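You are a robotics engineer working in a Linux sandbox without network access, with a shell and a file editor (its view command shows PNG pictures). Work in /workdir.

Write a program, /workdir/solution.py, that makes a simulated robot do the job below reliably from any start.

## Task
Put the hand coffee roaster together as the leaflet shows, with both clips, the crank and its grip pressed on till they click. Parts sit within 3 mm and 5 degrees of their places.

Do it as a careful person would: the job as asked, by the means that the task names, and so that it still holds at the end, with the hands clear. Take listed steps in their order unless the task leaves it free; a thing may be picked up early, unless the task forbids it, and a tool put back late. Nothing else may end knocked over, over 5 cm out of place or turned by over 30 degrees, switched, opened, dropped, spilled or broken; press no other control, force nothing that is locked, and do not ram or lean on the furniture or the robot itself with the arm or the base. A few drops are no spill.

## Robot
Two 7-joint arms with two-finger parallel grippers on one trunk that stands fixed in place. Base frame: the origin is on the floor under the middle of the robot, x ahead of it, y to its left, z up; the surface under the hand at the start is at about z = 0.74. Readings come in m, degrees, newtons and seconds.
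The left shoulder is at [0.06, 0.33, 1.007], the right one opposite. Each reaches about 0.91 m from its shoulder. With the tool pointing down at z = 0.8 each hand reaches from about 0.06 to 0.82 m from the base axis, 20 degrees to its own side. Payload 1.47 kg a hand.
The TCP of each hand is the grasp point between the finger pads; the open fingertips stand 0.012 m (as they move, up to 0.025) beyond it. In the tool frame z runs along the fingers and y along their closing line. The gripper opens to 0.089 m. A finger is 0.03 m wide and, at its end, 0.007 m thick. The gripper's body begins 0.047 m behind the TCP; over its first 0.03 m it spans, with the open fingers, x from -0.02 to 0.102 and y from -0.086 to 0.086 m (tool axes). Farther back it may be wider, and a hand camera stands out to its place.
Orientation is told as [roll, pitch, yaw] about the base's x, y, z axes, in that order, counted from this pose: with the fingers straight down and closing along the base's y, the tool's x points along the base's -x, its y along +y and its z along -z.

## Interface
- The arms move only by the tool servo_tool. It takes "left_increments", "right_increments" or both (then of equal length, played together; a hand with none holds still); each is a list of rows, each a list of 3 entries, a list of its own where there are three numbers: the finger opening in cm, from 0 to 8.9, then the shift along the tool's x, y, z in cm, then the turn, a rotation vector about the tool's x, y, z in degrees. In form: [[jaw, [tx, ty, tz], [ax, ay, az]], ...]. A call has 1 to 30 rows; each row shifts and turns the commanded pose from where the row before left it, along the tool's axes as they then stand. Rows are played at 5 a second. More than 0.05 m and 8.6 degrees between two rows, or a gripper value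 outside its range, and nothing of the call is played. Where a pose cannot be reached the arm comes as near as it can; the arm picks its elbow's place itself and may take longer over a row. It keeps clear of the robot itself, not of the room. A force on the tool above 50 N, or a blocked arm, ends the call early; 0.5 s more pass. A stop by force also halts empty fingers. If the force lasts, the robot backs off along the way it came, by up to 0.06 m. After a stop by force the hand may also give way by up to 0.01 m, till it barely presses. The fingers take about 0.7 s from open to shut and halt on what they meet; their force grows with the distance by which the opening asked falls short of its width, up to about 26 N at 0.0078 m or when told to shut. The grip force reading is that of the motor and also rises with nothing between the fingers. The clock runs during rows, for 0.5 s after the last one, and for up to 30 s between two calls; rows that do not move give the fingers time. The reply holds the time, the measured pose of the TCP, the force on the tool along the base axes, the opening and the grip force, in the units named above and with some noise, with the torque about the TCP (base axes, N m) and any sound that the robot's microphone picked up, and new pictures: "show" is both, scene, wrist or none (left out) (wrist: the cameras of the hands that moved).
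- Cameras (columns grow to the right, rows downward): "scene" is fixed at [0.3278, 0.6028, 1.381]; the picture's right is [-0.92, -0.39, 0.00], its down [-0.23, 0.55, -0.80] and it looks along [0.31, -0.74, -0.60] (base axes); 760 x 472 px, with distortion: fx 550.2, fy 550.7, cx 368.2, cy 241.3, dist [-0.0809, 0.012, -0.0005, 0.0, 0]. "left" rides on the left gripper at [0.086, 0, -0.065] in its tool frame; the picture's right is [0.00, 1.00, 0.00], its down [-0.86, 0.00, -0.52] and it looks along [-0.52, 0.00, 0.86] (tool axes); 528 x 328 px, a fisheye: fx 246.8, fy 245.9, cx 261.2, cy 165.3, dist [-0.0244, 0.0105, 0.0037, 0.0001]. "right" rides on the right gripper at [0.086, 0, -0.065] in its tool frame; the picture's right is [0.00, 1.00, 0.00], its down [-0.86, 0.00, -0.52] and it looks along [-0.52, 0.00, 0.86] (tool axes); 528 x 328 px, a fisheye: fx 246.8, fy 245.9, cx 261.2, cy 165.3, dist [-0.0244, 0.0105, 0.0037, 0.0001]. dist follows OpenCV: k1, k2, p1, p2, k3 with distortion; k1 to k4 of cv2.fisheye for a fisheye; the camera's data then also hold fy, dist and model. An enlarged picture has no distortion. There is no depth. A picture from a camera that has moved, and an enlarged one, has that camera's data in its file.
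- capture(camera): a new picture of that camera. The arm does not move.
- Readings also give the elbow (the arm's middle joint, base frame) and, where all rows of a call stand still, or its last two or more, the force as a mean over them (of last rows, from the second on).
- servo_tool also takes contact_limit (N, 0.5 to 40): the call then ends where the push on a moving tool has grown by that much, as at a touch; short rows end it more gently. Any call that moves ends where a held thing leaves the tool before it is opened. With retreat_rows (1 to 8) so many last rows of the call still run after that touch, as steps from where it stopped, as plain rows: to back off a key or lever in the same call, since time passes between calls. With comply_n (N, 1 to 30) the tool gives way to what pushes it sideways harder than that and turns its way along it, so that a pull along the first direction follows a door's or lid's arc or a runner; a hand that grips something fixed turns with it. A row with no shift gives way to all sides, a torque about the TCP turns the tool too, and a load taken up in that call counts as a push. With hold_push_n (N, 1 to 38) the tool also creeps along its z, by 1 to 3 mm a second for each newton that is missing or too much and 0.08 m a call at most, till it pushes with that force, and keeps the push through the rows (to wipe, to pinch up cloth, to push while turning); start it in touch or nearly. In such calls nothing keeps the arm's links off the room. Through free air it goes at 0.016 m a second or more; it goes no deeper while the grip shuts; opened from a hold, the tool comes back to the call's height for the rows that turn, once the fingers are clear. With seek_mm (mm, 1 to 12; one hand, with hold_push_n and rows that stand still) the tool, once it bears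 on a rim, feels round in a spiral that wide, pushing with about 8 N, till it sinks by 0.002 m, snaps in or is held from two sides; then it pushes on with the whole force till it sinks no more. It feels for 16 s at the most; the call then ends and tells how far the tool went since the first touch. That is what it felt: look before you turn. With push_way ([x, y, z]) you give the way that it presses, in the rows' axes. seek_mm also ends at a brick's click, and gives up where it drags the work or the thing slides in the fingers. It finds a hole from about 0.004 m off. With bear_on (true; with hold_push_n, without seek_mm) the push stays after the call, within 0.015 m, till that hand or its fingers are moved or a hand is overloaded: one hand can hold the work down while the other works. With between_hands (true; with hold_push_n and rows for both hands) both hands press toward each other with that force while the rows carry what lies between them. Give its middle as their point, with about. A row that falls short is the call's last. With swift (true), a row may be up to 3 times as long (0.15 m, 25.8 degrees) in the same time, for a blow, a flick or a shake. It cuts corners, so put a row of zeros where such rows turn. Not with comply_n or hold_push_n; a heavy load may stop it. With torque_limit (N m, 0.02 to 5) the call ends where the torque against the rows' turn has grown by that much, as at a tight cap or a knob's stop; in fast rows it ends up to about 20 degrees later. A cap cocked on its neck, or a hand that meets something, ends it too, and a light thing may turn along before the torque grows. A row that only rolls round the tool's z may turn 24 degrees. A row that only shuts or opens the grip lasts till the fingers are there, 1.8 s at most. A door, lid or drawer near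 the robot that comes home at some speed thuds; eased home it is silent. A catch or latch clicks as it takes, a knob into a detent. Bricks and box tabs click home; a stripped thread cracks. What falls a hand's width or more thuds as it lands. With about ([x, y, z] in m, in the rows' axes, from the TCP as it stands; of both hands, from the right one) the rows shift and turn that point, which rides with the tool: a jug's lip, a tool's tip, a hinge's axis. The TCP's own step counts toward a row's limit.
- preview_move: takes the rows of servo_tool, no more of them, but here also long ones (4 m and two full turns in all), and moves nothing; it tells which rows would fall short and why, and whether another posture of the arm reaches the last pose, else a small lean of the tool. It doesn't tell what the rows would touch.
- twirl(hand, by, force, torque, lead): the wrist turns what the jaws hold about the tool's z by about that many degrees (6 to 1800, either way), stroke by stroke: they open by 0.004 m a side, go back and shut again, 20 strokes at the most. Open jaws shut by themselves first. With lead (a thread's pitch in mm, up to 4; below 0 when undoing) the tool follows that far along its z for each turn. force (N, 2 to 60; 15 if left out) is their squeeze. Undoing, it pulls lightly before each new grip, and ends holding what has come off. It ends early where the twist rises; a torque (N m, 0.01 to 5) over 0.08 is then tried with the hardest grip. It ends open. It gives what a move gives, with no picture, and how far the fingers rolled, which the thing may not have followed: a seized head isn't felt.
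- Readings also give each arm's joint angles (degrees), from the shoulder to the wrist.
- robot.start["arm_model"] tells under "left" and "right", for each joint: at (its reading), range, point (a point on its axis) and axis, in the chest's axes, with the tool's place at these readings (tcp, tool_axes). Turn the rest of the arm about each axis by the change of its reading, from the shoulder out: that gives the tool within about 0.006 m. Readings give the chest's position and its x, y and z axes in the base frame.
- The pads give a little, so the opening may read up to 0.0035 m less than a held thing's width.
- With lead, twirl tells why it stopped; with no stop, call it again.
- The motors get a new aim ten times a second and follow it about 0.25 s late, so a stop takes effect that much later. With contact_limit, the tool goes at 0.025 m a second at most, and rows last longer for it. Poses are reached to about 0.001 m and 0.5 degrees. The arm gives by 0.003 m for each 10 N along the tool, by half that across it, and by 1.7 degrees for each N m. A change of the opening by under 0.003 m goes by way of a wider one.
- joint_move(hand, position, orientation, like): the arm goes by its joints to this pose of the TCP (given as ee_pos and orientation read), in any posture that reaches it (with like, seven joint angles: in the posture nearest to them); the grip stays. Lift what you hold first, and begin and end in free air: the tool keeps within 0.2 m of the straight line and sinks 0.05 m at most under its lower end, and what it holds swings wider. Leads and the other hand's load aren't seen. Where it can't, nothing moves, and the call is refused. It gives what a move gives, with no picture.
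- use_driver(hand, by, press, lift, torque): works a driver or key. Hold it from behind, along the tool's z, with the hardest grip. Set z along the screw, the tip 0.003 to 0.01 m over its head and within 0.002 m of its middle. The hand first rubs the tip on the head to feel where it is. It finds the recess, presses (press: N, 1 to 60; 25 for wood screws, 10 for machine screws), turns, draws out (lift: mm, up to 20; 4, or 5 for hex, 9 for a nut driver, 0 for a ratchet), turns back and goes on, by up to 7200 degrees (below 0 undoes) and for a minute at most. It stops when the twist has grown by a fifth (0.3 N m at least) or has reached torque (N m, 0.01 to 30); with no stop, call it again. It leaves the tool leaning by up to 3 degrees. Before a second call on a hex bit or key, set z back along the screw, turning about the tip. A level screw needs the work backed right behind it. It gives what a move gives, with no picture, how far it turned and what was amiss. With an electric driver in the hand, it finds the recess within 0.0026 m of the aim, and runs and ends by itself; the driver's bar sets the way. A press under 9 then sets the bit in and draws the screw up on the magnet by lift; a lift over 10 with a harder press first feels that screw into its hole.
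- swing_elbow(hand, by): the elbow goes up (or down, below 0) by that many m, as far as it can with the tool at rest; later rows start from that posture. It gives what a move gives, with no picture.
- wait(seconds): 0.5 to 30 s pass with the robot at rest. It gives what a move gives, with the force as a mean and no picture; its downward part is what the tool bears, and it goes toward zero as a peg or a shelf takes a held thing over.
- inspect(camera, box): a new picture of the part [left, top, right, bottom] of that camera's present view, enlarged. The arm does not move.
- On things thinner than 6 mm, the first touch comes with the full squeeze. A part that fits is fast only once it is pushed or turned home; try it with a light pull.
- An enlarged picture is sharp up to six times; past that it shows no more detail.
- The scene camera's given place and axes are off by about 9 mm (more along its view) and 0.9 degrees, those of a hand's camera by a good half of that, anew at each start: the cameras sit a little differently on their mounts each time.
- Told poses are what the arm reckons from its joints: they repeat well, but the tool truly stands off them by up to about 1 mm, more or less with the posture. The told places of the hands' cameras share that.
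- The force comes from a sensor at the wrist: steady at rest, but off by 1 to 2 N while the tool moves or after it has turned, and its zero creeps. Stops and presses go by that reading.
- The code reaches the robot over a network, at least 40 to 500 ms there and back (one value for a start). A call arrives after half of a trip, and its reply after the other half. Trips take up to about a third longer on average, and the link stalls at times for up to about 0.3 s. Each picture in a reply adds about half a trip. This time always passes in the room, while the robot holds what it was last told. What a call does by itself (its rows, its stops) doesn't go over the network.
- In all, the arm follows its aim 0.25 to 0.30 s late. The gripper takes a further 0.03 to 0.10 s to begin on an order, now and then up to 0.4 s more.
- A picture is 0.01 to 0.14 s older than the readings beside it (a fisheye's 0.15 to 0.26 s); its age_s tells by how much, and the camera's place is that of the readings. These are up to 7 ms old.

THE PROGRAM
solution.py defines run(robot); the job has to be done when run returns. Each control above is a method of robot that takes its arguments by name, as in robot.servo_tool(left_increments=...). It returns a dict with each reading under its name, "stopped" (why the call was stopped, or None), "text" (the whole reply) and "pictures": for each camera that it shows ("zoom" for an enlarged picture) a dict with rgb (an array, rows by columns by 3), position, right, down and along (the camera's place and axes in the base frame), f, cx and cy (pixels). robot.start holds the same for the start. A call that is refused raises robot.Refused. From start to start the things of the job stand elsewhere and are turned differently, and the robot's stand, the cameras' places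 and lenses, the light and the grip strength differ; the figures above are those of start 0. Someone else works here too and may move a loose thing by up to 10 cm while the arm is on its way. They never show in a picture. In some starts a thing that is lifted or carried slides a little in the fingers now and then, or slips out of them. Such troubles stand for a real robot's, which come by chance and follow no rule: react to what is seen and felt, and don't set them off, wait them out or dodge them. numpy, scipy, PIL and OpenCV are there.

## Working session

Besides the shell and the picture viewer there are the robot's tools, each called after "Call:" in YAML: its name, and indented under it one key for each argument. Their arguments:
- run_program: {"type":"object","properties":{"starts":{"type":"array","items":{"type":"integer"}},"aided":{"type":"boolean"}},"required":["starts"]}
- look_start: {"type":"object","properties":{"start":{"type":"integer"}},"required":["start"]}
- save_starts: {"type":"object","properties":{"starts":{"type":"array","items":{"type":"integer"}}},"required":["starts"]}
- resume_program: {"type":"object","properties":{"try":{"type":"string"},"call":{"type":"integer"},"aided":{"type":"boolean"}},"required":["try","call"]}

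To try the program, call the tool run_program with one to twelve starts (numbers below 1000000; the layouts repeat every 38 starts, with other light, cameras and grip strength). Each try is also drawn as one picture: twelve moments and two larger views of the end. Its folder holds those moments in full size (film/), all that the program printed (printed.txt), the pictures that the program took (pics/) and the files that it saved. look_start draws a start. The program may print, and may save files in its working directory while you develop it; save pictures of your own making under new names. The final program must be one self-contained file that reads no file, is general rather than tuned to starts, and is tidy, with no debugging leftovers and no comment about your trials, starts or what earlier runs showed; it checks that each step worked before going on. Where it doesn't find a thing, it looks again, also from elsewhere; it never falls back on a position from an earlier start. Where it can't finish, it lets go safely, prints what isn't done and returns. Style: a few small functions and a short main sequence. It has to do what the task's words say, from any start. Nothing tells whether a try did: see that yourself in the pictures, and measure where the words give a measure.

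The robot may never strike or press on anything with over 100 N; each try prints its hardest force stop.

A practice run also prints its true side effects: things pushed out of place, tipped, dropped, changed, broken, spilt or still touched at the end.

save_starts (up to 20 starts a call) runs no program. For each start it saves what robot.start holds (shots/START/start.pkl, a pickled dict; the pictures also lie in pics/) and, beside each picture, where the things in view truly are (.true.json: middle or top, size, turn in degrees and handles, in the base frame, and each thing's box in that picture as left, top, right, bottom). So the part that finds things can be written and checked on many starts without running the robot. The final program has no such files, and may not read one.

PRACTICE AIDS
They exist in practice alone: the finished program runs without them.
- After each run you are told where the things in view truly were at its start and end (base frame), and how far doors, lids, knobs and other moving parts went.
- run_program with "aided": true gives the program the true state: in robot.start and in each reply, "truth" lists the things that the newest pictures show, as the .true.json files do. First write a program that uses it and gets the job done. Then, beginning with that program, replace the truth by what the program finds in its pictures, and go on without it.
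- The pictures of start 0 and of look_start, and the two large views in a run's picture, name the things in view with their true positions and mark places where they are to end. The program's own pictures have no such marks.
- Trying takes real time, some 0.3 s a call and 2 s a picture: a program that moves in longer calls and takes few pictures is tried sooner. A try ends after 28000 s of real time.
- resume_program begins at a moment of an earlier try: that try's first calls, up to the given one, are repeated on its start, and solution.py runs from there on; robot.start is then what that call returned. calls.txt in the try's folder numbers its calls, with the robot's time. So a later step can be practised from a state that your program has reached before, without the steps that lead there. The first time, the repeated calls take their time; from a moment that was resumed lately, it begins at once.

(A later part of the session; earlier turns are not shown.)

```bash
cd /workdir && cat src/d_find.py src/d_hunt.py
```

```text
# ---------------------------------------------------------------- finding parts

CORNER, CELL, CELLS, WAYS = np.array([230.0, -470.0]), 1.5, (492, 630), 8
XS, YS = np.meshgrid(*[start + CELL * np.arange(count) for start, count in zip(CORNER, CELLS)])


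def cells_at(points):
    return np.clip(((points[..., :2] - CORNER) / CELL + 0.5).astype(int), 0, np.subtract(CELLS, 1))


def value_under(points, chart):
    cells = cells_at(points)
    return chart[cells[..., 1], cells[..., 0]]


def distances(things):
    """A chart of how far it is to the nearest of these things."""
    taken = np.zeros(CELLS[::-1], np.uint8)
    for thing in things:
        cv2.fillConvexPoly(taken, cv2.convexHull(cells_at(thing.corners).astype(np.int32)), 1)
    return CELL * np.minimum(distance_to(taken), 1e3)


def charted(view, image, border=cv2.BORDER_CONSTANT):
    """An image of this view as it falls on the table."""
    table = view.camera[:3, :3].T @ np.c_[np.eye(3)[:, :2] * CELL, np.r_[CORNER, TABLE] - view.eye]
    lens = np.array([[view.f, 0, view.centre[0]], [0, view.f, view.centre[1]], [0, 0, 1]])
    return cv2.warpPerspective(image, lens @ table, CELLS, flags=cv2.INTER_LINEAR | cv2.WARP_INVERSE_MAP, borderMode=border)


def edge_charts(view, colour, others, blur):
    """For each of several directions: the edges beside this colour, as bytes about 128; zero for what is out of sight."""
    tone, shown = charted(view, view.tone, cv2.BORDER_REPLICATE), charted(view, 1 - view.mask([*others, *view.limbs]))
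    shown[[0, -1]] = shown[:, [0, -1]] = 0
    warmth = cv2.blur(tone[..., 0] - tone[..., 2], (2, 2))
    warmer = warmth - cv2.medianBlur(np.clip(100 * warmth + 100, 0, 255).astype(np.uint8), 51) / 100 + 1
    gate = shown * (0.3 + 0.7 * cv2.dilate(cv2.inRange(warmer, *colour), np.ones((3, 3))) / np.float32(255))
    products = slope_products(tone, 0.7)
    charts = [cv2.GaussianBlur(saturate(across(products, np.cos(a), np.sin(a)) / 1.5) * gate, (0, 0), blur / CELL)
              for a in np.pi * np.arange(WAYS, dtype=np.float32) / WAYS]
    return np.array([(127 * (chart - 0.7 * cv2.blur(chart, (int(6 * blur),) * 2)) + 128.5) * shown for chart in charts], np.uint8)


def votes(shape, poses, xs, ys, eye, charts):
    """For each pose at each place on this grid, and each quarter of its outline: the edges there, and the share in sight."""
    middles = apply(poses, shape.middle[None])
    ways = np.einsum('aji,aj->ai', poses[:, :3, :3], unit(eye - middles[:, 0] - (xs.mean(), ys.mean(), 0)))
    points, tangents = np.stack([shape.sketch(*way) for way in np.round(5 * ways).tolist()], axis=1)
    points, tangents = apply(poses, points), tangents @ poses[:, :3, :3].swapaxes(1, 2)
    order = np.arctan2(*(points - middles).T[:2]).T.argsort(1)[..., None]
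    points, tangents = [np.take_along_axis(values, order, 1) for values in (points, tangents)]
    normals = np.cross(tangents, points + (xs.mean(), ys.mean(), 0) - eye)
    way = np.round(np.arctan2(normals[..., 1], normals[..., 0]) / np.pi * WAYS).astype(int) % WAYS
    gain = (eye[2] - TABLE) / (eye[2] - points[..., 2:])
    i, j = [np.clip(((points[..., k, None] + grid - eye[k]) * gain + eye[k] - CORNER[k]) / CELL + 0.5, 0, CELLS[k] - 1).astype(int)
            for k, grid in enumerate((xs, ys))]
    rows = (way[..., None] * CELLS[1] + j) * CELLS[0]
    taken = charts.take(i[..., None] + rows[..., None, :]).reshape(len(poses), 4, 16, len(xs), len(ys))
    total, shown = taken.sum(2, np.int16), (taken > 0).sum(2, np.int16)
    return np.array([(total - 128 * shown) / 127, shown], np.float32) / 16


def sightings(views, shape, poses, others, allowed):
    """Shifts these poses of the shape all over the allowed cells, and gives those that the views show best."""
    step, found = max(2, shape.radius / 18), []
    charts = [edge_charts(view, shape.colour, others, step / 2) for view in views]
    for x, y in product(np.arange(XS.min(), XS.max(), 18 * step), np.arange(YS.min(), YS.max(), 18 * step)):
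        xs, ys = x + step * np.arange(18), y + step * np.arange(18)
        places = np.dstack(np.meshgrid(xs, ys, indexing='ij'))
        seeing = [(view.eye, chart) for view, chart in zip(views, charts) if value_under(places, chart[0]).any()]
        if seeing and value_under(places, allowed).any():
            edges, shown = sum(votes(shape, poses, xs, ys, *seen) for seen in seeing)
            scores = (np.maximum(edges, 0) / (shown + 0.3)).prod(1) * value_under(places, allowed)
            k, i, j = np.unravel_index(scores.argmax(), scores.shape)
            found.append((scores.max(), shift(xs[i], ys[j]) @ poses[k]))
    found = np.array([pose for _, pose in sorted(found, key=lambda entry: -entry[0])]).reshape(-1, 4, 4)
    middles = apply(found, shape.middle[None])[:, 0]
    return list(found[~np.tril(cdist(middles, middles) < 3 * step, -1).any(1)])


def appraise(views, thing, others, reach=3, tilt=0):
    """How well the views bear out the thing within reach of its pose, and the pose that fits them best."""
    twist = 0 if thing.shape.round and abs(thing.pose[2, 2]) > 0.99 else 150 / thing.shape.radius
    spread, freedom = (reach, reach, 0, 0, 0, twist), (2, 2, 0.3 + tilt / 3, tilt, tilt, twist / 2)
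    thing = thing.moved(register(views, [thing], others, spread, freedom)[0])
    fits = [register([view], [thing], others, (2, 2, 0, 0, 0, 0), (1.5, 1.5, 0, 0, 0, twist / 4)) for view in views]
    scores, weights = np.transpose([(0, 1), *[likeness(view, thing.moved(motion), others)
                                              for view, (motion, support) in zip(views, fits) if support]])
    return scores @ weights / (weights.sum() + 0.15 * weights.max()), thing.pose


@lru_cache
def attitudes(part):
    """The turns that lay the part on each face that it can rest on, the most upright first."""
    planes, centre, faces = hull_planes(ConvexHull(part.corners)), part.points.mean(0), []
    for *normal, level in planes[planes[:, 2].argsort()]:
        foot = centre - np.multiply(normal, normal @ centre + level)
        if (planes @ (*foot, 1)).max() < 0.01 and all(angle(part.symmetries[:, :3, :3] @ normal, face).min() > 10 for face in faces):
            faces.append(np.array(normal))
    return [frame(axes=Rotation.align_vectors((0, 0, -1), face)[0].as_matrix()) for face in faces[:6]]


def centred(shape, attitude):
    """The shape's pose when it lies on the table in this attitude, with its middle over the origin."""
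    return shift(*-apply(attitude, shape.middle)[:2], TABLE - apply(attitude, shape.corners)[:, 2].min()) @ attitude


def turned(shape, attitude):
    """That pose at all headings."""
    turns = len(shape.symmetries) if abs(attitude[2, 2]) > 0.99 else 1
    step = np.degrees(1.3 * max(2, shape.radius / 18) / shape.radius)
    return np.array([turn(z=yaw) @ centred(shape, attitude) for yaw in np.arange(0, 360 / turns if turns < ROUND else 1, step)])


def level(pose):
    """The pose set down flat on the table."""
    return shift(*pose[:2, 3], TABLE) @ turn(z=heading(pose))


def warmths(views, things):
    """A chart of the least warmth of colour that any view shows past these things."""
    charts = [np.where(charted(view, 1 - cv2.dilate(view.mask([*things, *view.limbs]), np.ones((9, 9)))),
                       cv2.blur(charted(view, view.warmth, cv2.BORDER_REPLICATE), (3, 3)), np.nan) for view in views]
    return np.fmin.reduce(charts)


def leaflet_slopes(warmth):
    """A chart of the heights of the two leaflets, which lean side by side at the back and are warmer than the table."""
    level = np.nanpercentile(warmth, 30)
    slopes = np.tanh(100 * np.nan_to_num(np.gradient(cv2.GaussianBlur(np.clip(warmth, level, level + 0.4), (0, 0), 1.5))))
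    rim = np.array([(0, y, 0, 0, 1) for y in range(0, 420, 5)] + [(x, y, 0, 1 - y / 210, 0) for x in range(0, 60, 3) for y in (0, 420)])
    places, found = np.array(list(product(range(740, 921, 3), range(-450, -80, 4), (0,)))), []
    for yaw in range(-6, 7):
        points = places[:, None] + apply(turn(z=yaw), rim[:, :3])
        scores = value_under(points, slopes[0]) @ rim[:, 3] + value_under(points, slopes[1]) @ rim[:, 4]
        found.append((scores.max(), shift(*places[scores.argmax()]) @ turn(z=yaw)))
    best = max(found, key=first)[1]
    x, y, _ = np.moveaxis(apply(inv(best), np.dstack([XS, YS, 0 * XS])), -1, 0)
    x = np.where(y > 585, XS - best[0, 3] + 10, np.where(abs(y - 210) < 215, x + 2, x - 120))
    return np.maximum(1.8 * x, 0)


def opened(mask, size):
    return cv2.morphologyEx(mask.astype(np.uint8), cv2.MORPH_OPEN, np.ones((size, size)))


def surroundings(views, things):
    """Charts of the heights of what is not of the kit (leaflets, warm-coloured clutter) and of the open table top."""
    warmth = warmths(views, [])
    patches = cv2.connectedComponentsWithStats(opened(warmth < np.nanpercentile(warmth, 30) + 0.2, 9))[2][1:]
    near, right = CORNER + CELL * patches[patches[:, 4].argmax(), :2] + 15
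    slopes, table = leaflet_slopes(warmth), (XS > near) & (YS > right)
    clutter = opened((warmths(views, things) > 0.2) & (distances(things) > 14) & table, 4)
    return (TABLE + np.maximum(np.where(clutter, 50, 1.5), slopes)).astype(np.float32), table & (slopes == 0)


def has_label(views, base):
    """How much brighter than the rest of that side the place of the FRONT label is."""
    xs, zs = np.meshgrid(np.arange(-45, 45.1, 0.5), np.arange(3, 7.1, 0.5))
    points, marks = apply(base, np.dstack([xs, np.full(xs.shape, -46.5), zs])), [0.0]
    for view in views:
        if angle(unit(view.eye - points[0, 90]), -base[:3, 1]) < 78:
            light = sample(view.tone, view.pixels(points))[..., 1].mean(0)
            marks.append(light[abs(xs[0]) < 12].mean() - np.median(light[abs(xs[0]) > 18]))
    return max(marks)


def has_shaft(views, drum):
    """How well the views show the long end of the drum's shaft where this pose of the drum puts it."""
    end, body = Thing(Shape(*DRUM.solids[3:]), drum), Thing(Shape(*DRUM.solids[:3]), drum)
    return np.mean([register([view], [end], [body], (2, 2, 0, 0, 0, 0), (1, 1, 1, 0, 0, 0))[1] for view in views])


# ---------------------------------------------------------------- finding a part that has fallen

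def edge_places(view, points, tangents):
    """The direction, row and column at which the view shows each of these points of edges."""
    (x, y, z), (u, v, w) = np.moveaxis(points, -1, 0), np.moveaxis(tangents, -1, 0)
    way = (np.arctan2(x * w - u * z, v * z - y * w) * (WAYS / np.pi) + WAYS + 0.5).astype(int) % WAYS
    return way, *[np.clip(view.f * side / np.maximum(z, 1) + centre + 0.5, 0, size - 1).astype(int)
                  for side, centre, size in zip((y, x), view.centre[::-1].tolist(), view.size)]


def new_edges(view, colour, others):
    """For each of several directions: an image of the edges beside this colour that the known things do not account for."""
    (points, tangents), warmth, shown = view.edges(others), cv2.blur(view.warmth, (3, 3)), 1 - view.mask(view.limbs)
    suits = cv2.inRange(warmth - np.percentile(warmth[shown > 0], 30), colour[0], colour[1] + 0.1)
    shown = cv2.erode(shown, np.ones((7, 7))) * (0.4 + 0.6 * cv2.dilate(suits, np.ones((7, 7))) / np.float32(255))
    known = np.zeros((WAYS, *view.size), bool)
    known[edge_places(view, apply(inv(view.camera), points), tangents @ view.camera[:3, :3])] = True
    known = maximum_filter(known, (3, *[2 * round(view.f / 187) + 1] * 2), mode='wrap')
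    return [saturate(across(view.slopes(1.0), np.cos(a), np.sin(a)) / 1.5) * shown * np.float32(1 - 0.8 * old)
            for a, old in zip(np.pi * np.arange(WAYS, dtype=np.float32) / WAYS, known)]


def softened(images, blur):
    return np.array([cv2.GaussianBlur(image, (0, 0), blur) - 0.7 * cv2.blur(image, (int(6 * blur + 8),) * 2) for image in images])


def fitness(shape, poses, view, images):
    """How well the outline of the shape in each pose lies on the edges of these images."""
    poses = (inv(view.camera) @ poses).astype(np.float32)
    ways = np.einsum('aji,aj->ai', poses[:, :3, :3], unit(-apply(poses, shape.middle[None])[:, 0]))
    codes, which = np.unique((np.round(5 * ways).astype(int) + 5) @ (121, 11, 1), return_inverse=True)
    sketches = np.array([shape.sketch(c // 121 - 5, c // 11 % 11 - 5, c % 11 - 5)[:, ::2] for c in codes.tolist()], np.float32)
    points, tangents = (sketches[which] @ poses[:, None, :3, :3].swapaxes(2, 3)).swapaxes(0, 1)
    return images[edge_places(view, points + poses[:, None, :3, 3], tangents)].mean(1)


def rested(shape, poses, floors):
    """The poses raised or lowered till the shape lies on what is under it; the floors bound that from both sides."""
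    points = apply(poses, shape.props)
    poses[:, 2, 3] += np.clip(0, *[(value_under(points, floor) - points[..., 2]).max(1) for floor in floors])
    return poses


def best_of_each(keys, scores, quota):
    """The indices of the best few among those that share a key, the best first."""
    order = np.lexsort((-scores, keys))
    order = order[np.arange(len(order)) - np.searchsorted(keys[order], keys[order]) < quota]
    return order[np.argsort(-scores[order])]


def hunt(views, shape, others, heights, allowed, centre, spread):
    """Poses of any attitude in which the views may show the shape; guesses about the centre are bred and sifted."""
    rng, middle, size = np.random.default_rng(), shift(*shape.middle), shape.radius
    edges, floors = [new_edges(view, shape.colour, others) for view in views], (-widened(-heights, 4) - 1.5, widened(heights, 3) - 1.5)
    lying = np.concatenate([turned(shape, attitude) for attitude in attitudes(shape)])[:, :3, :3]

    def guesses(places):
        poses = nudges(np.c_[places, np.zeros_like(places)])
        tilts = rng.normal(size=places.shape) * rng.choice((0, 0, 12, 25, 100, 100), (len(places), 1))
        poses[:, :3, :3] = Rotation.from_rotvec(tilts, degrees=True).as_matrix() @ rng.choice(lying, len(places))
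        return poses @ inv(middle)

    poses = guesses(rng.normal(centre, (spread, spread, 40), (60000, 3)))
    for grain, count, fresh in ((0.12, 1500, 20000), (0.08, 1000, 20000), (0.055, 500, 10000), (0.035, 250, 0), (0.02, 120, 0)):
        images = [softened(some, size * grain * view.f / 280) for some, view in zip(edges, views)]
        for _ in range(3):
            poses = np.concatenate([rested(shape, some, floors) for some in batches(poses, 2000)])
            scores = np.concatenate([sum(fitness(shape, some, *seen) for seen in zip(views, images)) for some in batches(poses, 2000)])
            middles = apply(poses, shape.middle[None])[:, 0]
            scores *= value_under(middles, allowed) / (1 + (norm((middles - centre)[:, :2], axis=1) / (3.5 * spread)) ** 2)
            cells = (middles[:, :2] // (size / 2)) @ (1e3, 1)
            turns = np.round(2.5 * poses[:, :3, 2 * shape.round:3].reshape(len(poses), -1))
            keep = best_of_each(cells + turns @ np.sqrt(np.arange(turns.shape[1]) + 1.5) % 1, scores, 1)
            keep = keep[best_of_each(cells[keep], scores[keep], 7 * count / spread)][:count]
            best, parents = poses[keep], np.repeat(poses[keep], 15000 // len(keep), 0)
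            steps = rng.normal(size=(len(parents), 6)) * rng.uniform(0.2, 1.5, (len(parents), 1)) * grain * np.repeat((size, 80), 3)
            poses = np.concatenate([best, parents @ middle @ nudges(steps) @ inv(middle),
                                    guesses(rng.choice(middles[keep], fresh) + rng.normal(size=(fresh, 3)) * size / 5)])
    return best.astype(float)


def distinct(shape, poses, apart):
    """The poses without those that are nearly the same as an earlier one."""
    points, kept = apply(poses[:, None] @ shape.symmetries, shape.props), []
    for k, some in enumerate(points):
        if all(norm(some - points[j, 0], axis=-1).max(1).min() > apart for j in kept):
            kept.append(k)
    return poses[kept]


def recognise(views, shape, others, poses, guesses):
    """The score and pose of the one among these poses that the views bear out best; likely guesses count for more."""
    def merit(entry):
        return (entry[0] - 0.15) * np.sqrt(sum(len(view.edges([Thing(shape, entry[1])], others)[0]) for view in views))

    found = [appraise(views, Thing(shape, pose), others, 2, 5) for pose in distinct(shape, poses, 0.3 * shape.radius)[:10]]
    found += [(1.15 * score, pose) for score, pose in (appraise(views, Thing(shape, guess), others, 5) for guess in guesses)]
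    score, pose = max(found, key=merit)
    pose = max((pose @ flip for flip in shape.flips), key=lambda pose: pose[2, 2])
    return score, shift(z=max(TABLE - apply(pose, shape.corners)[:, 2].min(), 0)) @ pose
```

```bash
cd /workdir && cat src/e_hand.py src/f_plan.py
```

```text
# ---------------------------------------------------------------- the arms

WIDE = 88.9


class Hand:
    """An arm. taken: the held thing's pose in the hand when it was picked up. grasp: that pose as last seen."""

    def __init__(self, robot, side):
        self.robot, self.side, self.reply = robot, side, robot.start
        self.sign = 1 if side == 'left' else -1
        self.opening, self.correction, self.matches, self.snaps, self.pops = WIDE, np.eye(4), [], 0, 0
        self.held, self.width, self.taken, self.grasp = None, 0, None, None

    @property
    def pose(self):
        axes = Rotation.from_euler('xyz', self.reply[f'{self.side}_orientation'], degrees=True).as_matrix()
        return frame(1000 * np.array(self.reply[f'{self.side}_ee_pos']), axes) @ DOWN

    @property
    def gap(self):
        return 1000 * self.reply[f'{self.side}_finger_gap']

    @property
    def force(self):
        return np.array(self.reply[f'{self.side}_ft_force'])

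    @property
    def cramped(self):
        """Whether a rolling joint is near its end, or the wrist has flipped over."""
        joints = self.reply[f'{self.side}_joint angles']
        return np.abs(joints[:5:2]).max() > 155 or joints[5] < 0

    @property
    def twisted(self):
        """Whether the elbow has drifted aside."""
        return abs(self.reply[f'{self.side}_joint angles'][2]) > 30 or self.cramped

    def misses(self, pose):
        return norm(offset(inv(pose) @ self.pose))

    def ask(self, control, **arguments):
        """Calls the robot, and counts the sounds of catches that take (snaps) and that come undone (pops)."""
        try:
            reply = getattr(self.robot, control)(**arguments)
        except self.robot.Refused as refusal:
            raise Trouble(f'refused: {refusal}') from None
        heard = ' '.join(line for line in reply['text'].splitlines() if 'heard:' in line)
        self.snaps += heard.count('snap')
        self.pops += heard.count('pop')
        return reply

    def posture(self, poses):
        """With the elbow up: the stretch from shoulder to wrist, the wrist's bend, and the last joint's spin."""
        axis = poses[..., :3, 2]
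        wrist = flange = poses[..., :3, 3] - 247 * axis - (60, 330 * self.sign, 1007)
        for _ in range(5):
            stretch = norm(wrist, axis=-1)
            elbow = np.arccos(np.clip((stretch ** 2 + 351 ** 2 - 298 ** 2) / (2 * 351 * stretch), -1, 1))
            slope = (np.arcsin(wrist[..., 2] / stretch) - elbow - np.radians(12.7))[..., None]
            forearm = unit(wrist * (1, 1, 0)) * np.cos(slope) + np.sin(slope) * (0, 0, 1)
            side = unit(forearm - axis * dot(forearm, axis)[..., None])
            wrist = flange - 76 * side
        bend = angle(forearm, axis) * np.sign(dot(side, unit(wrist * (1, 1, 0))) + 0.5)
        return stretch, bend, np.degrees(np.arctan2(dot(side, poses[..., :3, 1]), dot(side, poses[..., :3, 0])))

    def strain(self, poses):
        """What it costs to hold these poses; infinite where the arm cannot."""
        stretch, bend, spin = self.posture(poses)
        able = (stretch > 230) & (stretch < 636) & (bend > 14) & (bend < 150) & (abs(spin) < 163)
        able &= poses[..., 1, 3] * self.sign > -180
        return np.where(able, ((stretch - 440) / 190) ** 4 + (spin / 160) ** 6 + (18 / bend) ** 4, np.inf)

    def bones(self, pose):
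        """Points along the middle of the hand and the forearm."""
        flange = apply(pose, (0, 0, -247))
        elbow = (flange + (60, 330 * self.sign, 1007)) / 2 + (0, 0, 200)
        return np.r_[np.linspace(apply(pose, (0, 0, -90)), flange, 5), np.linspace(flange, elbow, 8)]

    def spun(self, pose, spin):
        return pose @ turn(z=self.posture(pose)[2] - spin)

    def play(self, poses, rests=0, **options):
        """Sends the hand through the poses, one to a row; tells whether it got through."""
        steps = [offset(inv(a) @ b) for a, b in zip([self.pose, *poses], poses)] + [np.zeros(6)] * rests
        rows = [[self.opening / 10, (step[:3] / 10).tolist(), step[3:].tolist()] for step in steps]
        for some in batches(rows, 30):
            self.reply = self.ask('servo_tool', **{f'{self.side}_increments': some}, **options)
            if self.reply['stopped'] or 'out of reach' in self.reply['text']:
                return False
        return True

    def move(self, *goals, pace=42, rests=1, **options):
        poses = [p for a, b in zip([self.pose, *goals], goals) for p in steps_between(a, b, pace)]
        return self.play(poses, rests, **options)

    def set_opening(self, opening):
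        self.opening = min(opening, WIDE)
        self.play([], rests=2)

    def unfold(self, pose):
        """Goes to the pose by the joints, into the posture with the elbow up."""
        x, y = pose[:2, 3] - (60, 330 * self.sign)
        like = [-self.sign * np.degrees(np.arctan2(y, x)), -20, 0, 140, 0, 60, self.sign * self.posture(pose)[2]]
        angles = Rotation.from_matrix((pose @ DOWN)[:3, :3]).as_euler('xyz', degrees=True)
        self.reply = self.ask('joint_move', hand=self.side, position=(pose[:3, 3] / 1000).tolist(),
                              orientation=angles.tolist(), like=[float(a) for a in like])

    def look(self, point, radius):
        """An enlarged picture of what lies within this radius of the point."""
        lens = self.robot.start['pictures'][self.side]
        ray = apply(inv(self.pose @ MOUNT), point)
        centre = lens['f'] * np.arctan2(norm(ray[:2]), ray[2]) * unit(ray[:2]) + (lens['cx'], lens['cy'])
        half = np.clip(lens['f'] * np.arctan2(radius, norm(ray)), 44, 150)
        centre = np.clip(centre, half, np.array(lens['rgb'].shape[1::-1]) - half)
        reply = self.ask('inspect', camera=self.side, box=np.r_[centre - half, centre + half].astype(int).tolist())
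        return View(reply['pictures']['zoom'], self.gap, self.correction)


class Bench:
    """The two hands, and all that is known of the table. mounting: whether what is held is held right for its seat."""

    def __init__(self, robot):
        self.hands = [Hand(robot, side) for side in ('left', 'right')]
        self.things, self.steps, self.base, self.located, self.mounting = [], [], None, None, False
        self.ground, self.table = np.full(CELLS[::-1], TABLE + 1.5, np.float32), None

    def other(self, hand):
        return self.hands[hand is self.hands[0]]

    def one(self, part):
        return next(thing for thing in self.things if thing.shape is part)

    def family(self, thing):
        """The thing with all that it holds."""
        return [thing, *[other for other in self.things if other.holder is thing]]

    def whole(self, thing):
        """The shape of the thing with all that it holds."""
        return thing.shape.laden(*[(held.shape, tuple(offset(inv(thing.pose) @ held.pose).round(2)))
                                   for held in self.family(thing)[1:]])

    def rest(self, things):
        return [other for other in self.things if other not in things]

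    def carry(self, thing, pose):
        """Notes that the thing has this pose, and that what it holds has gone along."""
        motion = pose @ inv(thing.pose)
        for member in self.family(thing):
            member.pose = motion @ member.pose

    def heights(self, without):
        heights = self.ground.copy()
        for thing in self.rest(without):
            for solid in thing.shape.solids:
                (left, near), (right, far) = [cells_at(f(apply(thing.pose, solid.corners), 0)) for f in (np.min, np.max)]
                cells = np.s_[near:far + 1, left:right + 1]
                starts = apply(inv(thing.pose), np.c_[XS[cells].ravel(), YS[cells].ravel(), np.full(XS[cells].size, 2e3)])
                tops = 2e3 - solid.first_hit(starts, -thing.pose[2:3, :3])
                heights[cells] = np.maximum(heights[cells], tops.reshape(XS[cells].shape))
        return heights


def widened(heights, margin):
    return cv2.dilate(heights, cv2.getStructuringElement(cv2.MORPH_ELLIPSE, (2 * int(margin / CELL) + 1,) * 2))


def route(bench, hand, goal):
    """Poses on the way to the goal, raised over all that stands in between; the last joint keeps off its stop."""
    start, held = hand.pose, [hand.held] if hand.held else []
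    spins, way = hand.posture(np.array([start, goal]))[2], goal[:3, 3] - start[:3, 3]
    swing = unit(np.cross(start[:3, 2], goal[:3, 2])) * angle(start[:3, 2], goal[:3, 2])
    count = int(max(norm(way) / 36, np.hypot(norm(swing), spins[1] - spins[0]) / 7)) + 2
    poses = np.array([hand.spun(shift(*start[:3, 3] + s * way) @ turn(*s * swing) @ frame(axes=start[:3, :3]),
                                spins[0] + s * (spins[1] - spins[0])) for s in np.linspace(0, 1, count)])
    points = np.concatenate([gripper(0, WIDE)[::3], *[apply(hand.grasp, t.shape.points[::5]) for t in held]])
    points = apply(poses, points)
    heights = np.maximum(widened(bench.heights(held), 20), TABLE + 25)
    lifts = np.maximum((value_under(points, heights) + 18 - points[..., 2]).max(1), 0)
    poses[:, 2, 3] += maximum_filter1d(lifts, 3)
    return [*poses, goal]


def travel(bench, hand, goal):
    """Takes the hand to the goal; if the arm falls short or ends up cramped, it is unfolded and goes again."""
    for again in (False, True):
        if again:
            park(bench, hand, unfold=True)
        if hand.move(*route(bench, hand, goal), pace=48, rests=2) and hand.misses(goal) > 4:
            hand.move(goal, rests=2)
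        check_hold(hand)
        if hand.reply['stopped'] or hand.misses(goal) < 4 and not hand.cramped:
            break
    if hand.misses(goal) > 4:
        raise Trouble(f'the {hand.side} hand does not get to its place')


def check_hold(hand):
    """Notes where the thing in the hand is, if there is one."""
    if thing := hand.held:
        thing.pose = hand.pose @ hand.grasp
        if hand.gap < 1:
            hand.held = None
            raise Trouble(f'the {thing.shape.name} has slipped out of the fingers')


def park(bench, hand, unfold=False):
    """Takes the hand out of the other's way, and its elbow back up."""
    place = shift(310, 420 * hand.sign, 1000) @ DOWN
    place = hand.spun(place, np.clip(hand.posture(hand.pose)[2], -120, 120))
    for _ in range(3):
        if norm(hand.pose[:3, 3] - place[:3, 3]) > 20:
            hand.move(*route(bench, hand, place), pace=48)
            check_hold(hand)
    if unfold or hand.twisted or hand.misses(place) > 20:
        for pose in (place, hand.spun(shift(420, 380 * hand.sign, 1000) @ DOWN, 0)):
            with suppress(Trouble):
                hand.unfold(pose)
                if not hand.twisted:
                    break
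        check_hold(hand)
    if hand.pose[1, 3] * hand.sign < 330:
        raise Trouble(f'the {hand.side} hand does not get out of the way')


BEARINGS = np.array([turn(z=yaw) @ turn(y=pitch) @ DOWN @ shift(*-MOUNT[:3, 3])
                     for pitch in (0, 15, 30, 45) for yaw in range(0, 360, 10)])


def vantages(bench, hand, eyes, target):
    """For those of these eyes that the hand's camera can get to: the handiest pose with the target in view, and its cost."""
    heights, found = widened(bench.heights([]), 25), []
    for eye in eyes:
        poses = shift(*eye) @ BEARINGS
        aside = angle((poses @ MOUNT)[:, :3, 2], unit(np.subtract(target, eye)))
        costs = hand.strain(poses) + np.where(aside < 35, (aside / 18) ** 2, np.inf) + 8 * (1 + poses[:, 2, 2])
        costs += abs(hand.posture(poses)[2] - hand.posture(hand.pose)[2]) / 200
        points = apply(poses[costs.argmin()], gripper(0, WIDE)[::3])
        if costs.min() < np.inf and (points[:, 2] > value_under(points, heights) + 25).all():
            found.append((poses[costs.argmin()], costs.min()))
    return found


def is_clear(hand, pose, other):
    return cdist(hand.bones(pose), other.bones(other.pose)).min() > 210


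def tour(bench, hand, eyes, target, radius):
    """Views of the target from those of these eyes that the hand gets to."""
    poses, views = [pose for pose, _ in vantages(bench, hand, eyes, target)], []
    for pose in sorted(poses, key=lambda pose: hand.posture(pose)[2], reverse=bool(hand.posture(hand.pose)[2] > 0)):
        park(bench, bench.other(hand))
        if is_clear(hand, pose, bench.other(hand)):
            with suppress(Trouble):
                hand.opening = WIDE
                travel(bench, hand, pose)
                views.append(hand.look(target, radius))
    return views


# ---------------------------------------------------------------- choosing a grasp

# By how much the fingers are wider than a part when they come and when they go, and how far they may spring open.
SLACK, EASE, SPRING = 8, 4, 18
UP = shift(z=55)


@dataclass
class Plan:
    """Which hand takes a part, the hand's pose there, the part's pose in the hand, its width there, and where it goes."""
    hand: Hand
    pick: np.ndarray
    grasp: np.ndarray
    width: float
    target: np.ndarray = None


@lru_cache
def grasps(part):
    """The poses in which a hand can hold the part, the widths between its fingers, and what each grasp costs."""
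    found = []
    for rank, (centre, width) in enumerate(part.pinches):
        sheet = np.array(list(product(range(-40, 41), (width / 2 - 0.4,), range(-40, 41))))
        patch, hand = apply(centre, sheet[part.distance(apply(centre, sheet)) < 0]), gripper(width + 1, width + 1)[::2]
        for tilt, flip, depth, side in product(range(-180, 180, 10), (0, 180) if len(part.symmetries) == 1 else (0,),
                                               (-18, -12, -6, 0, 3, 5, 7, 9, 12, 16, 22), (0, -8, 8)):
            pose = centre @ turn(y=180 + tilt) @ turn(z=flip) @ shift(side, 0, depth - fingertip(width))
            x, _, z = (apply(inv(pose), patch) - (0, 0, fingertip(width))).T
            pressed = -z[(abs(x) < 13) & (z < -2.5) & (z > -38)]
            near = apply(pose, hand)
            near = near[((near > part.low - 1) & (near < part.high + 1)).all(1)]
            if len(pressed) > 12 and pressed.mean() > 3.5 and (part.distance(near) > 0).all():
                found.append((pose, width, 20 / np.sqrt(len(pressed)) + 14 / (pressed.mean() - 2.5)
                              + abs(depth) / 20 + abs(side) / 8 + abs(tilt) / 15 + np.sqrt(rank)))
    return [np.array(column) for column in zip(*found)]


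def obstacles(bench, thing):
    """Charts of the heights of all else, widened by several margins; beside a fallen thing the fingers may feel for the table."""
    heights = bench.heights(bench.family(thing))
    if not thing.upright:
        heights[heights < TABLE + 2] = min(TABLE - 1, thing.corners[:, 2].max() - 10)
    return [(margin, widened(heights, margin)) for margin in (1.5, 4.5, 9, 18)]


def crowding(poses, hand, maps):
    """What the nearness of other things costs these points of a hand at each pose; infinite where they would touch one."""
    points, bulky = apply(poses.astype(np.float32), hand), np.clip(-hand[:, 2] / 40, 0, 1)
    cells = cells_at(points) @ (1, CELLS[0])
    touches = [(heights.ravel()[cells] + 0.8 + margin * bulky > points[..., 2]).any(1) for margin, heights in maps]
    return np.where(touches[0], np.inf, np.sum(touches[1:], axis=0))


def access(hand, part, pose, maps, slacks, hover, among=True):
    """The hand's poses on the part at this pose, by symmetry and grasp, and what it costs to get to each from the hover."""
    poses, widths, _ = grasps(part)
    ends, openings = (pose @ part.symmetries)[:, None] @ poses, np.minimum(widths + slacks, WIDE)
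    costs, able = np.full(ends.shape[:2], np.inf), (ends[..., 2, 2] < -0.1) & among
    costs[able] = np.maximum(hand.strain(ends[able]), hand.strain(hover @ ends[able]))
    for width, opening in set(zip(widths, openings)):
        for some in batches(np.argwhere(np.isfinite(costs) & (widths == width)), 300):
            costs[tuple(some.T)] += crowding(ends[tuple(some.T)], gripper(width, opening), maps)
    return ends, costs


def picking(hand, thing, maps, doubt):
    """For each grasp: the hand's handiest pose on the thing as it lies, and the cost; doubt varies it."""
    ends, costs = access(hand, thing.shape, thing.pose, maps, SLACK, UP)
    leverage = abs(np.cross(thing.middle - apply(ends, [(0, 0, 20)])[..., 0, :], ends[..., :3, 1])[..., 2])
    costs += leverage / 20 + abs(hand.posture(ends)[2] - hand.posture(hand.pose)[2]) / 300 + doubt * np.random.random(costs.shape)
    return ends[costs.argmin(0), range(ends.shape[1])], costs.min(0) + grasps(thing.shape)[2]


def placing(hand, part, target, maps, hover, picks=None, among=True):
    """For each grasp: the part's pose in the hand that takes it to the target most handily after these picks, and the cost."""
    ends, costs = access(hand, part, target, maps, np.maximum(EASE, SPRING - grasps(part)[1]), hover, among)
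    if picks is not None:
        able = np.nonzero(np.isfinite(costs))
        costs[able] += abs(hand.posture(ends[able])[2] - hand.posture(picks[able[1]])[2]) / 300
    return inv(ends[costs.argmin(0), range(ends.shape[1])]) @ target, costs.min(0)


def plan(hands, thing, maps, targets, hover=UP, doubt=0):
    """The cheapest way for one of these hands to take the thing to one of the targets, or None."""
    widths, options = grasps(thing.shape)[1], [(np.inf, None)]
    for hand in hands:
        picks, pick_costs = picking(hand, thing, maps, doubt)
        for target in targets if np.isfinite(pick_costs).any() else ():
            held, costs = placing(hand, thing.shape, target, maps, hover, picks, np.isfinite(pick_costs))
            k = (pick_costs + costs).argmin()
            options.append((pick_costs[k] + costs[k], Plan(hand, picks[k], held[k], widths[k], target)))
    return min(options, key=first)[1]


@lru_cache
def outer_hand(width):
    return KDTree(gripper(width, min(width + SPRING, WIDE)))


def keep_apart(holds, widths):
    """Whether two hands with these poses on a part stay clear of each other, also as either one comes or goes."""
    tree, others = outer_hand(widths[0]), outer_hand(widths[1]).data
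    for a, b in ((0, 0), (15, 0), (0, 15), (35, 0), (0, 35)):
        points = apply(inv(holds[0] @ shift(z=-a)) @ holds[1] @ shift(z=-b), others)
        depths = np.maximum(-np.minimum(points[:, 2], others[:, 2]), 0)
        if (tree.query(points, distance_upper_bound=40)[0] < 5 + depths / 12).any():
            return False
    return True


def meeting(hands, holds):
    """The part's handiest pose for two hands that hold it like this, each from its own side; and the cost."""
    poses, costs = shift(450, 0, 1000) @ nudges(np.c_[np.zeros((3000, 3)), Rotation.random(3000).as_rotvec(degrees=True)]), 0
    for hand, hold in zip(hands, holds):
        _, sideways, upward = (poses @ hold)[:, :3, 2].T
        strain = np.maximum(hand.strain(poses @ hold), hand.strain(poses @ hold @ shift(z=-60)))
        costs = costs + np.where((sideways * hand.sign < -0.45) & (upward < 0.15), strain, np.inf)
    return poses[costs.argmin()], costs.min()


def plan_swap(bench, hands, thing, maps, target, hover, doubt):
    """How one hand can pick the thing up and pass it to one of these, which takes it to the target: two plans, or None."""
    (poses, widths, costs), options = grasps(thing.shape), []
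    for giver, taker in ((bench.other(hand), hand) for hand in hands):
        picks, pick_costs = picking(giver, thing, maps, doubt)
        held, place_costs = placing(taker, thing.shape, target, maps, hover)
        weights = [np.exp(-some / 4) for some in (pick_costs, place_costs + costs)]
        if all(some.any() for some in weights):
            for a, b in zip(*[np.random.choice(len(some), 2500, p=some / some.sum()) for some in weights]):
                grasp = inv(thing.shape.symmetries[np.random.randint(len(thing.shape.symmetries))] @ poses[a])
                options.append((pick_costs[a] + place_costs[b] + costs[b], Plan(giver, picks[a], grasp, widths[a]),
                                Plan(taker, None, held[b], widths[b])))
    for _, giving, taking in sorted(options, key=first):
        holds = inv(giving.grasp), inv(taking.grasp)
        if angle(holds[0][:3, 2], holds[1][:3, 2]) > 70 and keep_apart(holds, (giving.width, taking.width)):
            giving.target, cost = meeting((giving.hand, taking.hand), holds)
            if cost < 3:
                return giving, taking


def open_spots(bench, thing, poses):
    """For each of these poses of the thing: how far it would stay from everything else."""
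    free = (bench.table & (bench.ground < TABLE + 5)).astype(np.uint8)
    room = np.minimum(CELL * distance_to(1 - free), distances(bench.rest(bench.family(thing))))
    points = lattice(*zip(thing.shape.low, thing.shape.high), 10)
    return value_under(apply(poses, points), room).min(1)


def plan_relay(bench, thing, maps, onward, doubt):
    """A way to set the thing down in the open, as upright as can be and with a way onward; it may have to topple into place."""
    zones = [np.array([shift(x, side * y) for x, y in product(range(360, 621, 20), range(0, 261, 20))]) for side in (-1, 1)]
    for attitude in attitudes(thing.shape):
        lying, spots = centred(thing.shape, attitude), []
        for zone, yaw in product(zones, range(0, 360, 45)):
            room = open_spots(bench, thing, zone @ turn(z=yaw) @ lying)
            if room.max() > 15:
                spots.append(zone[np.argmax(np.minimum(room, 60) - norm(zone[:, :2, 3] - (470, 0), axis=1) / 8)] @ turn(z=yaw))
        *footprint, height = np.ptp(apply(attitude, thing.shape.corners), axis=0)
        spots = ([spot for spot in spots if onward(spot @ lying)] or spots) if height < 4 * min(footprint) else []
        for lean, gap in ((0, 0), (14, 2), (22, 8)):
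            leans = [centred(thing.shape, turn(*way) @ attitude) for way in {(lean, 0), (-lean, 0), (0, lean), (0, -lean)}]
            targets = [shift(z=gap) @ spot @ leaning for spot, leaning in product(spots, leans)]
            if chosen := plan(bench.hands, thing, maps, targets, UP, doubt):
                return chosen


def plan_shove(bench, thing, maps):
    """A hand, its pose beside the thing, and the stroke with which its shut fingers push that towards open table."""
    rng, count, points = np.random.default_rng(), 2000, apply(thing.pose, thing.shape.points[::4])
    ways, aside = unit(rng.normal(size=(count, 3)) * (1, 1, 0)), rng.normal(size=(count, 1)) * thing.shape.radius / 4
    tips = thing.middle + ways * (((thing.corners - thing.middle) @ ways.T).min(0)[:, None] - 22) + aside * np.cross(ways, (0, 0, 1))
    poses = nudges(np.c_[tips, rng.normal(size=(count, 3)) * (14, 14, 0)]) @ rng.choice(BEARINGS[:36], count)
    poses[:, :3, 3] = tips - fingertip(0) * poses[:, :3, 2]
    hand, others, lifts, costs = apply(poses, gripper(0, 0)[::3]), maps[0][1], [], abs(aside[:, 0]) / 10
    for heights, way in ((widened(bench.heights([]), 4) - 2, 0), *[(others, way) for way in range(0, 71, 14)]):
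        lifts.append((value_under(hand + way * ways[:, None], heights) + 1 - hand[..., 2]).max(1))
        costs += 40 * (value_under(points + 0.7 * way * ways[:, None], others) > points[:, 2] + 5).mean(1)
    poses[:, 2, 3] += (lift := np.max(lifts, axis=0))
    costs += np.where(lift < 1, lift / 5, np.inf) - np.minimum(open_spots(bench, thing, nudges(np.c_[48 * ways, 0 * ways]) @ thing.pose), 40) / 4
    costs = np.array([costs + np.maximum(hand.strain(poses), hand.strain(UP @ poses)) for hand in bench.hands])
    if np.isinf(costs.min()):
        raise Trouble(f'the fingers do not get at the {thing.shape.name}')
    side, k = np.unravel_index(costs.argmin(), costs.shape)
    return bench.hands[side], poses[k], shift(*70 * ways[k])
```

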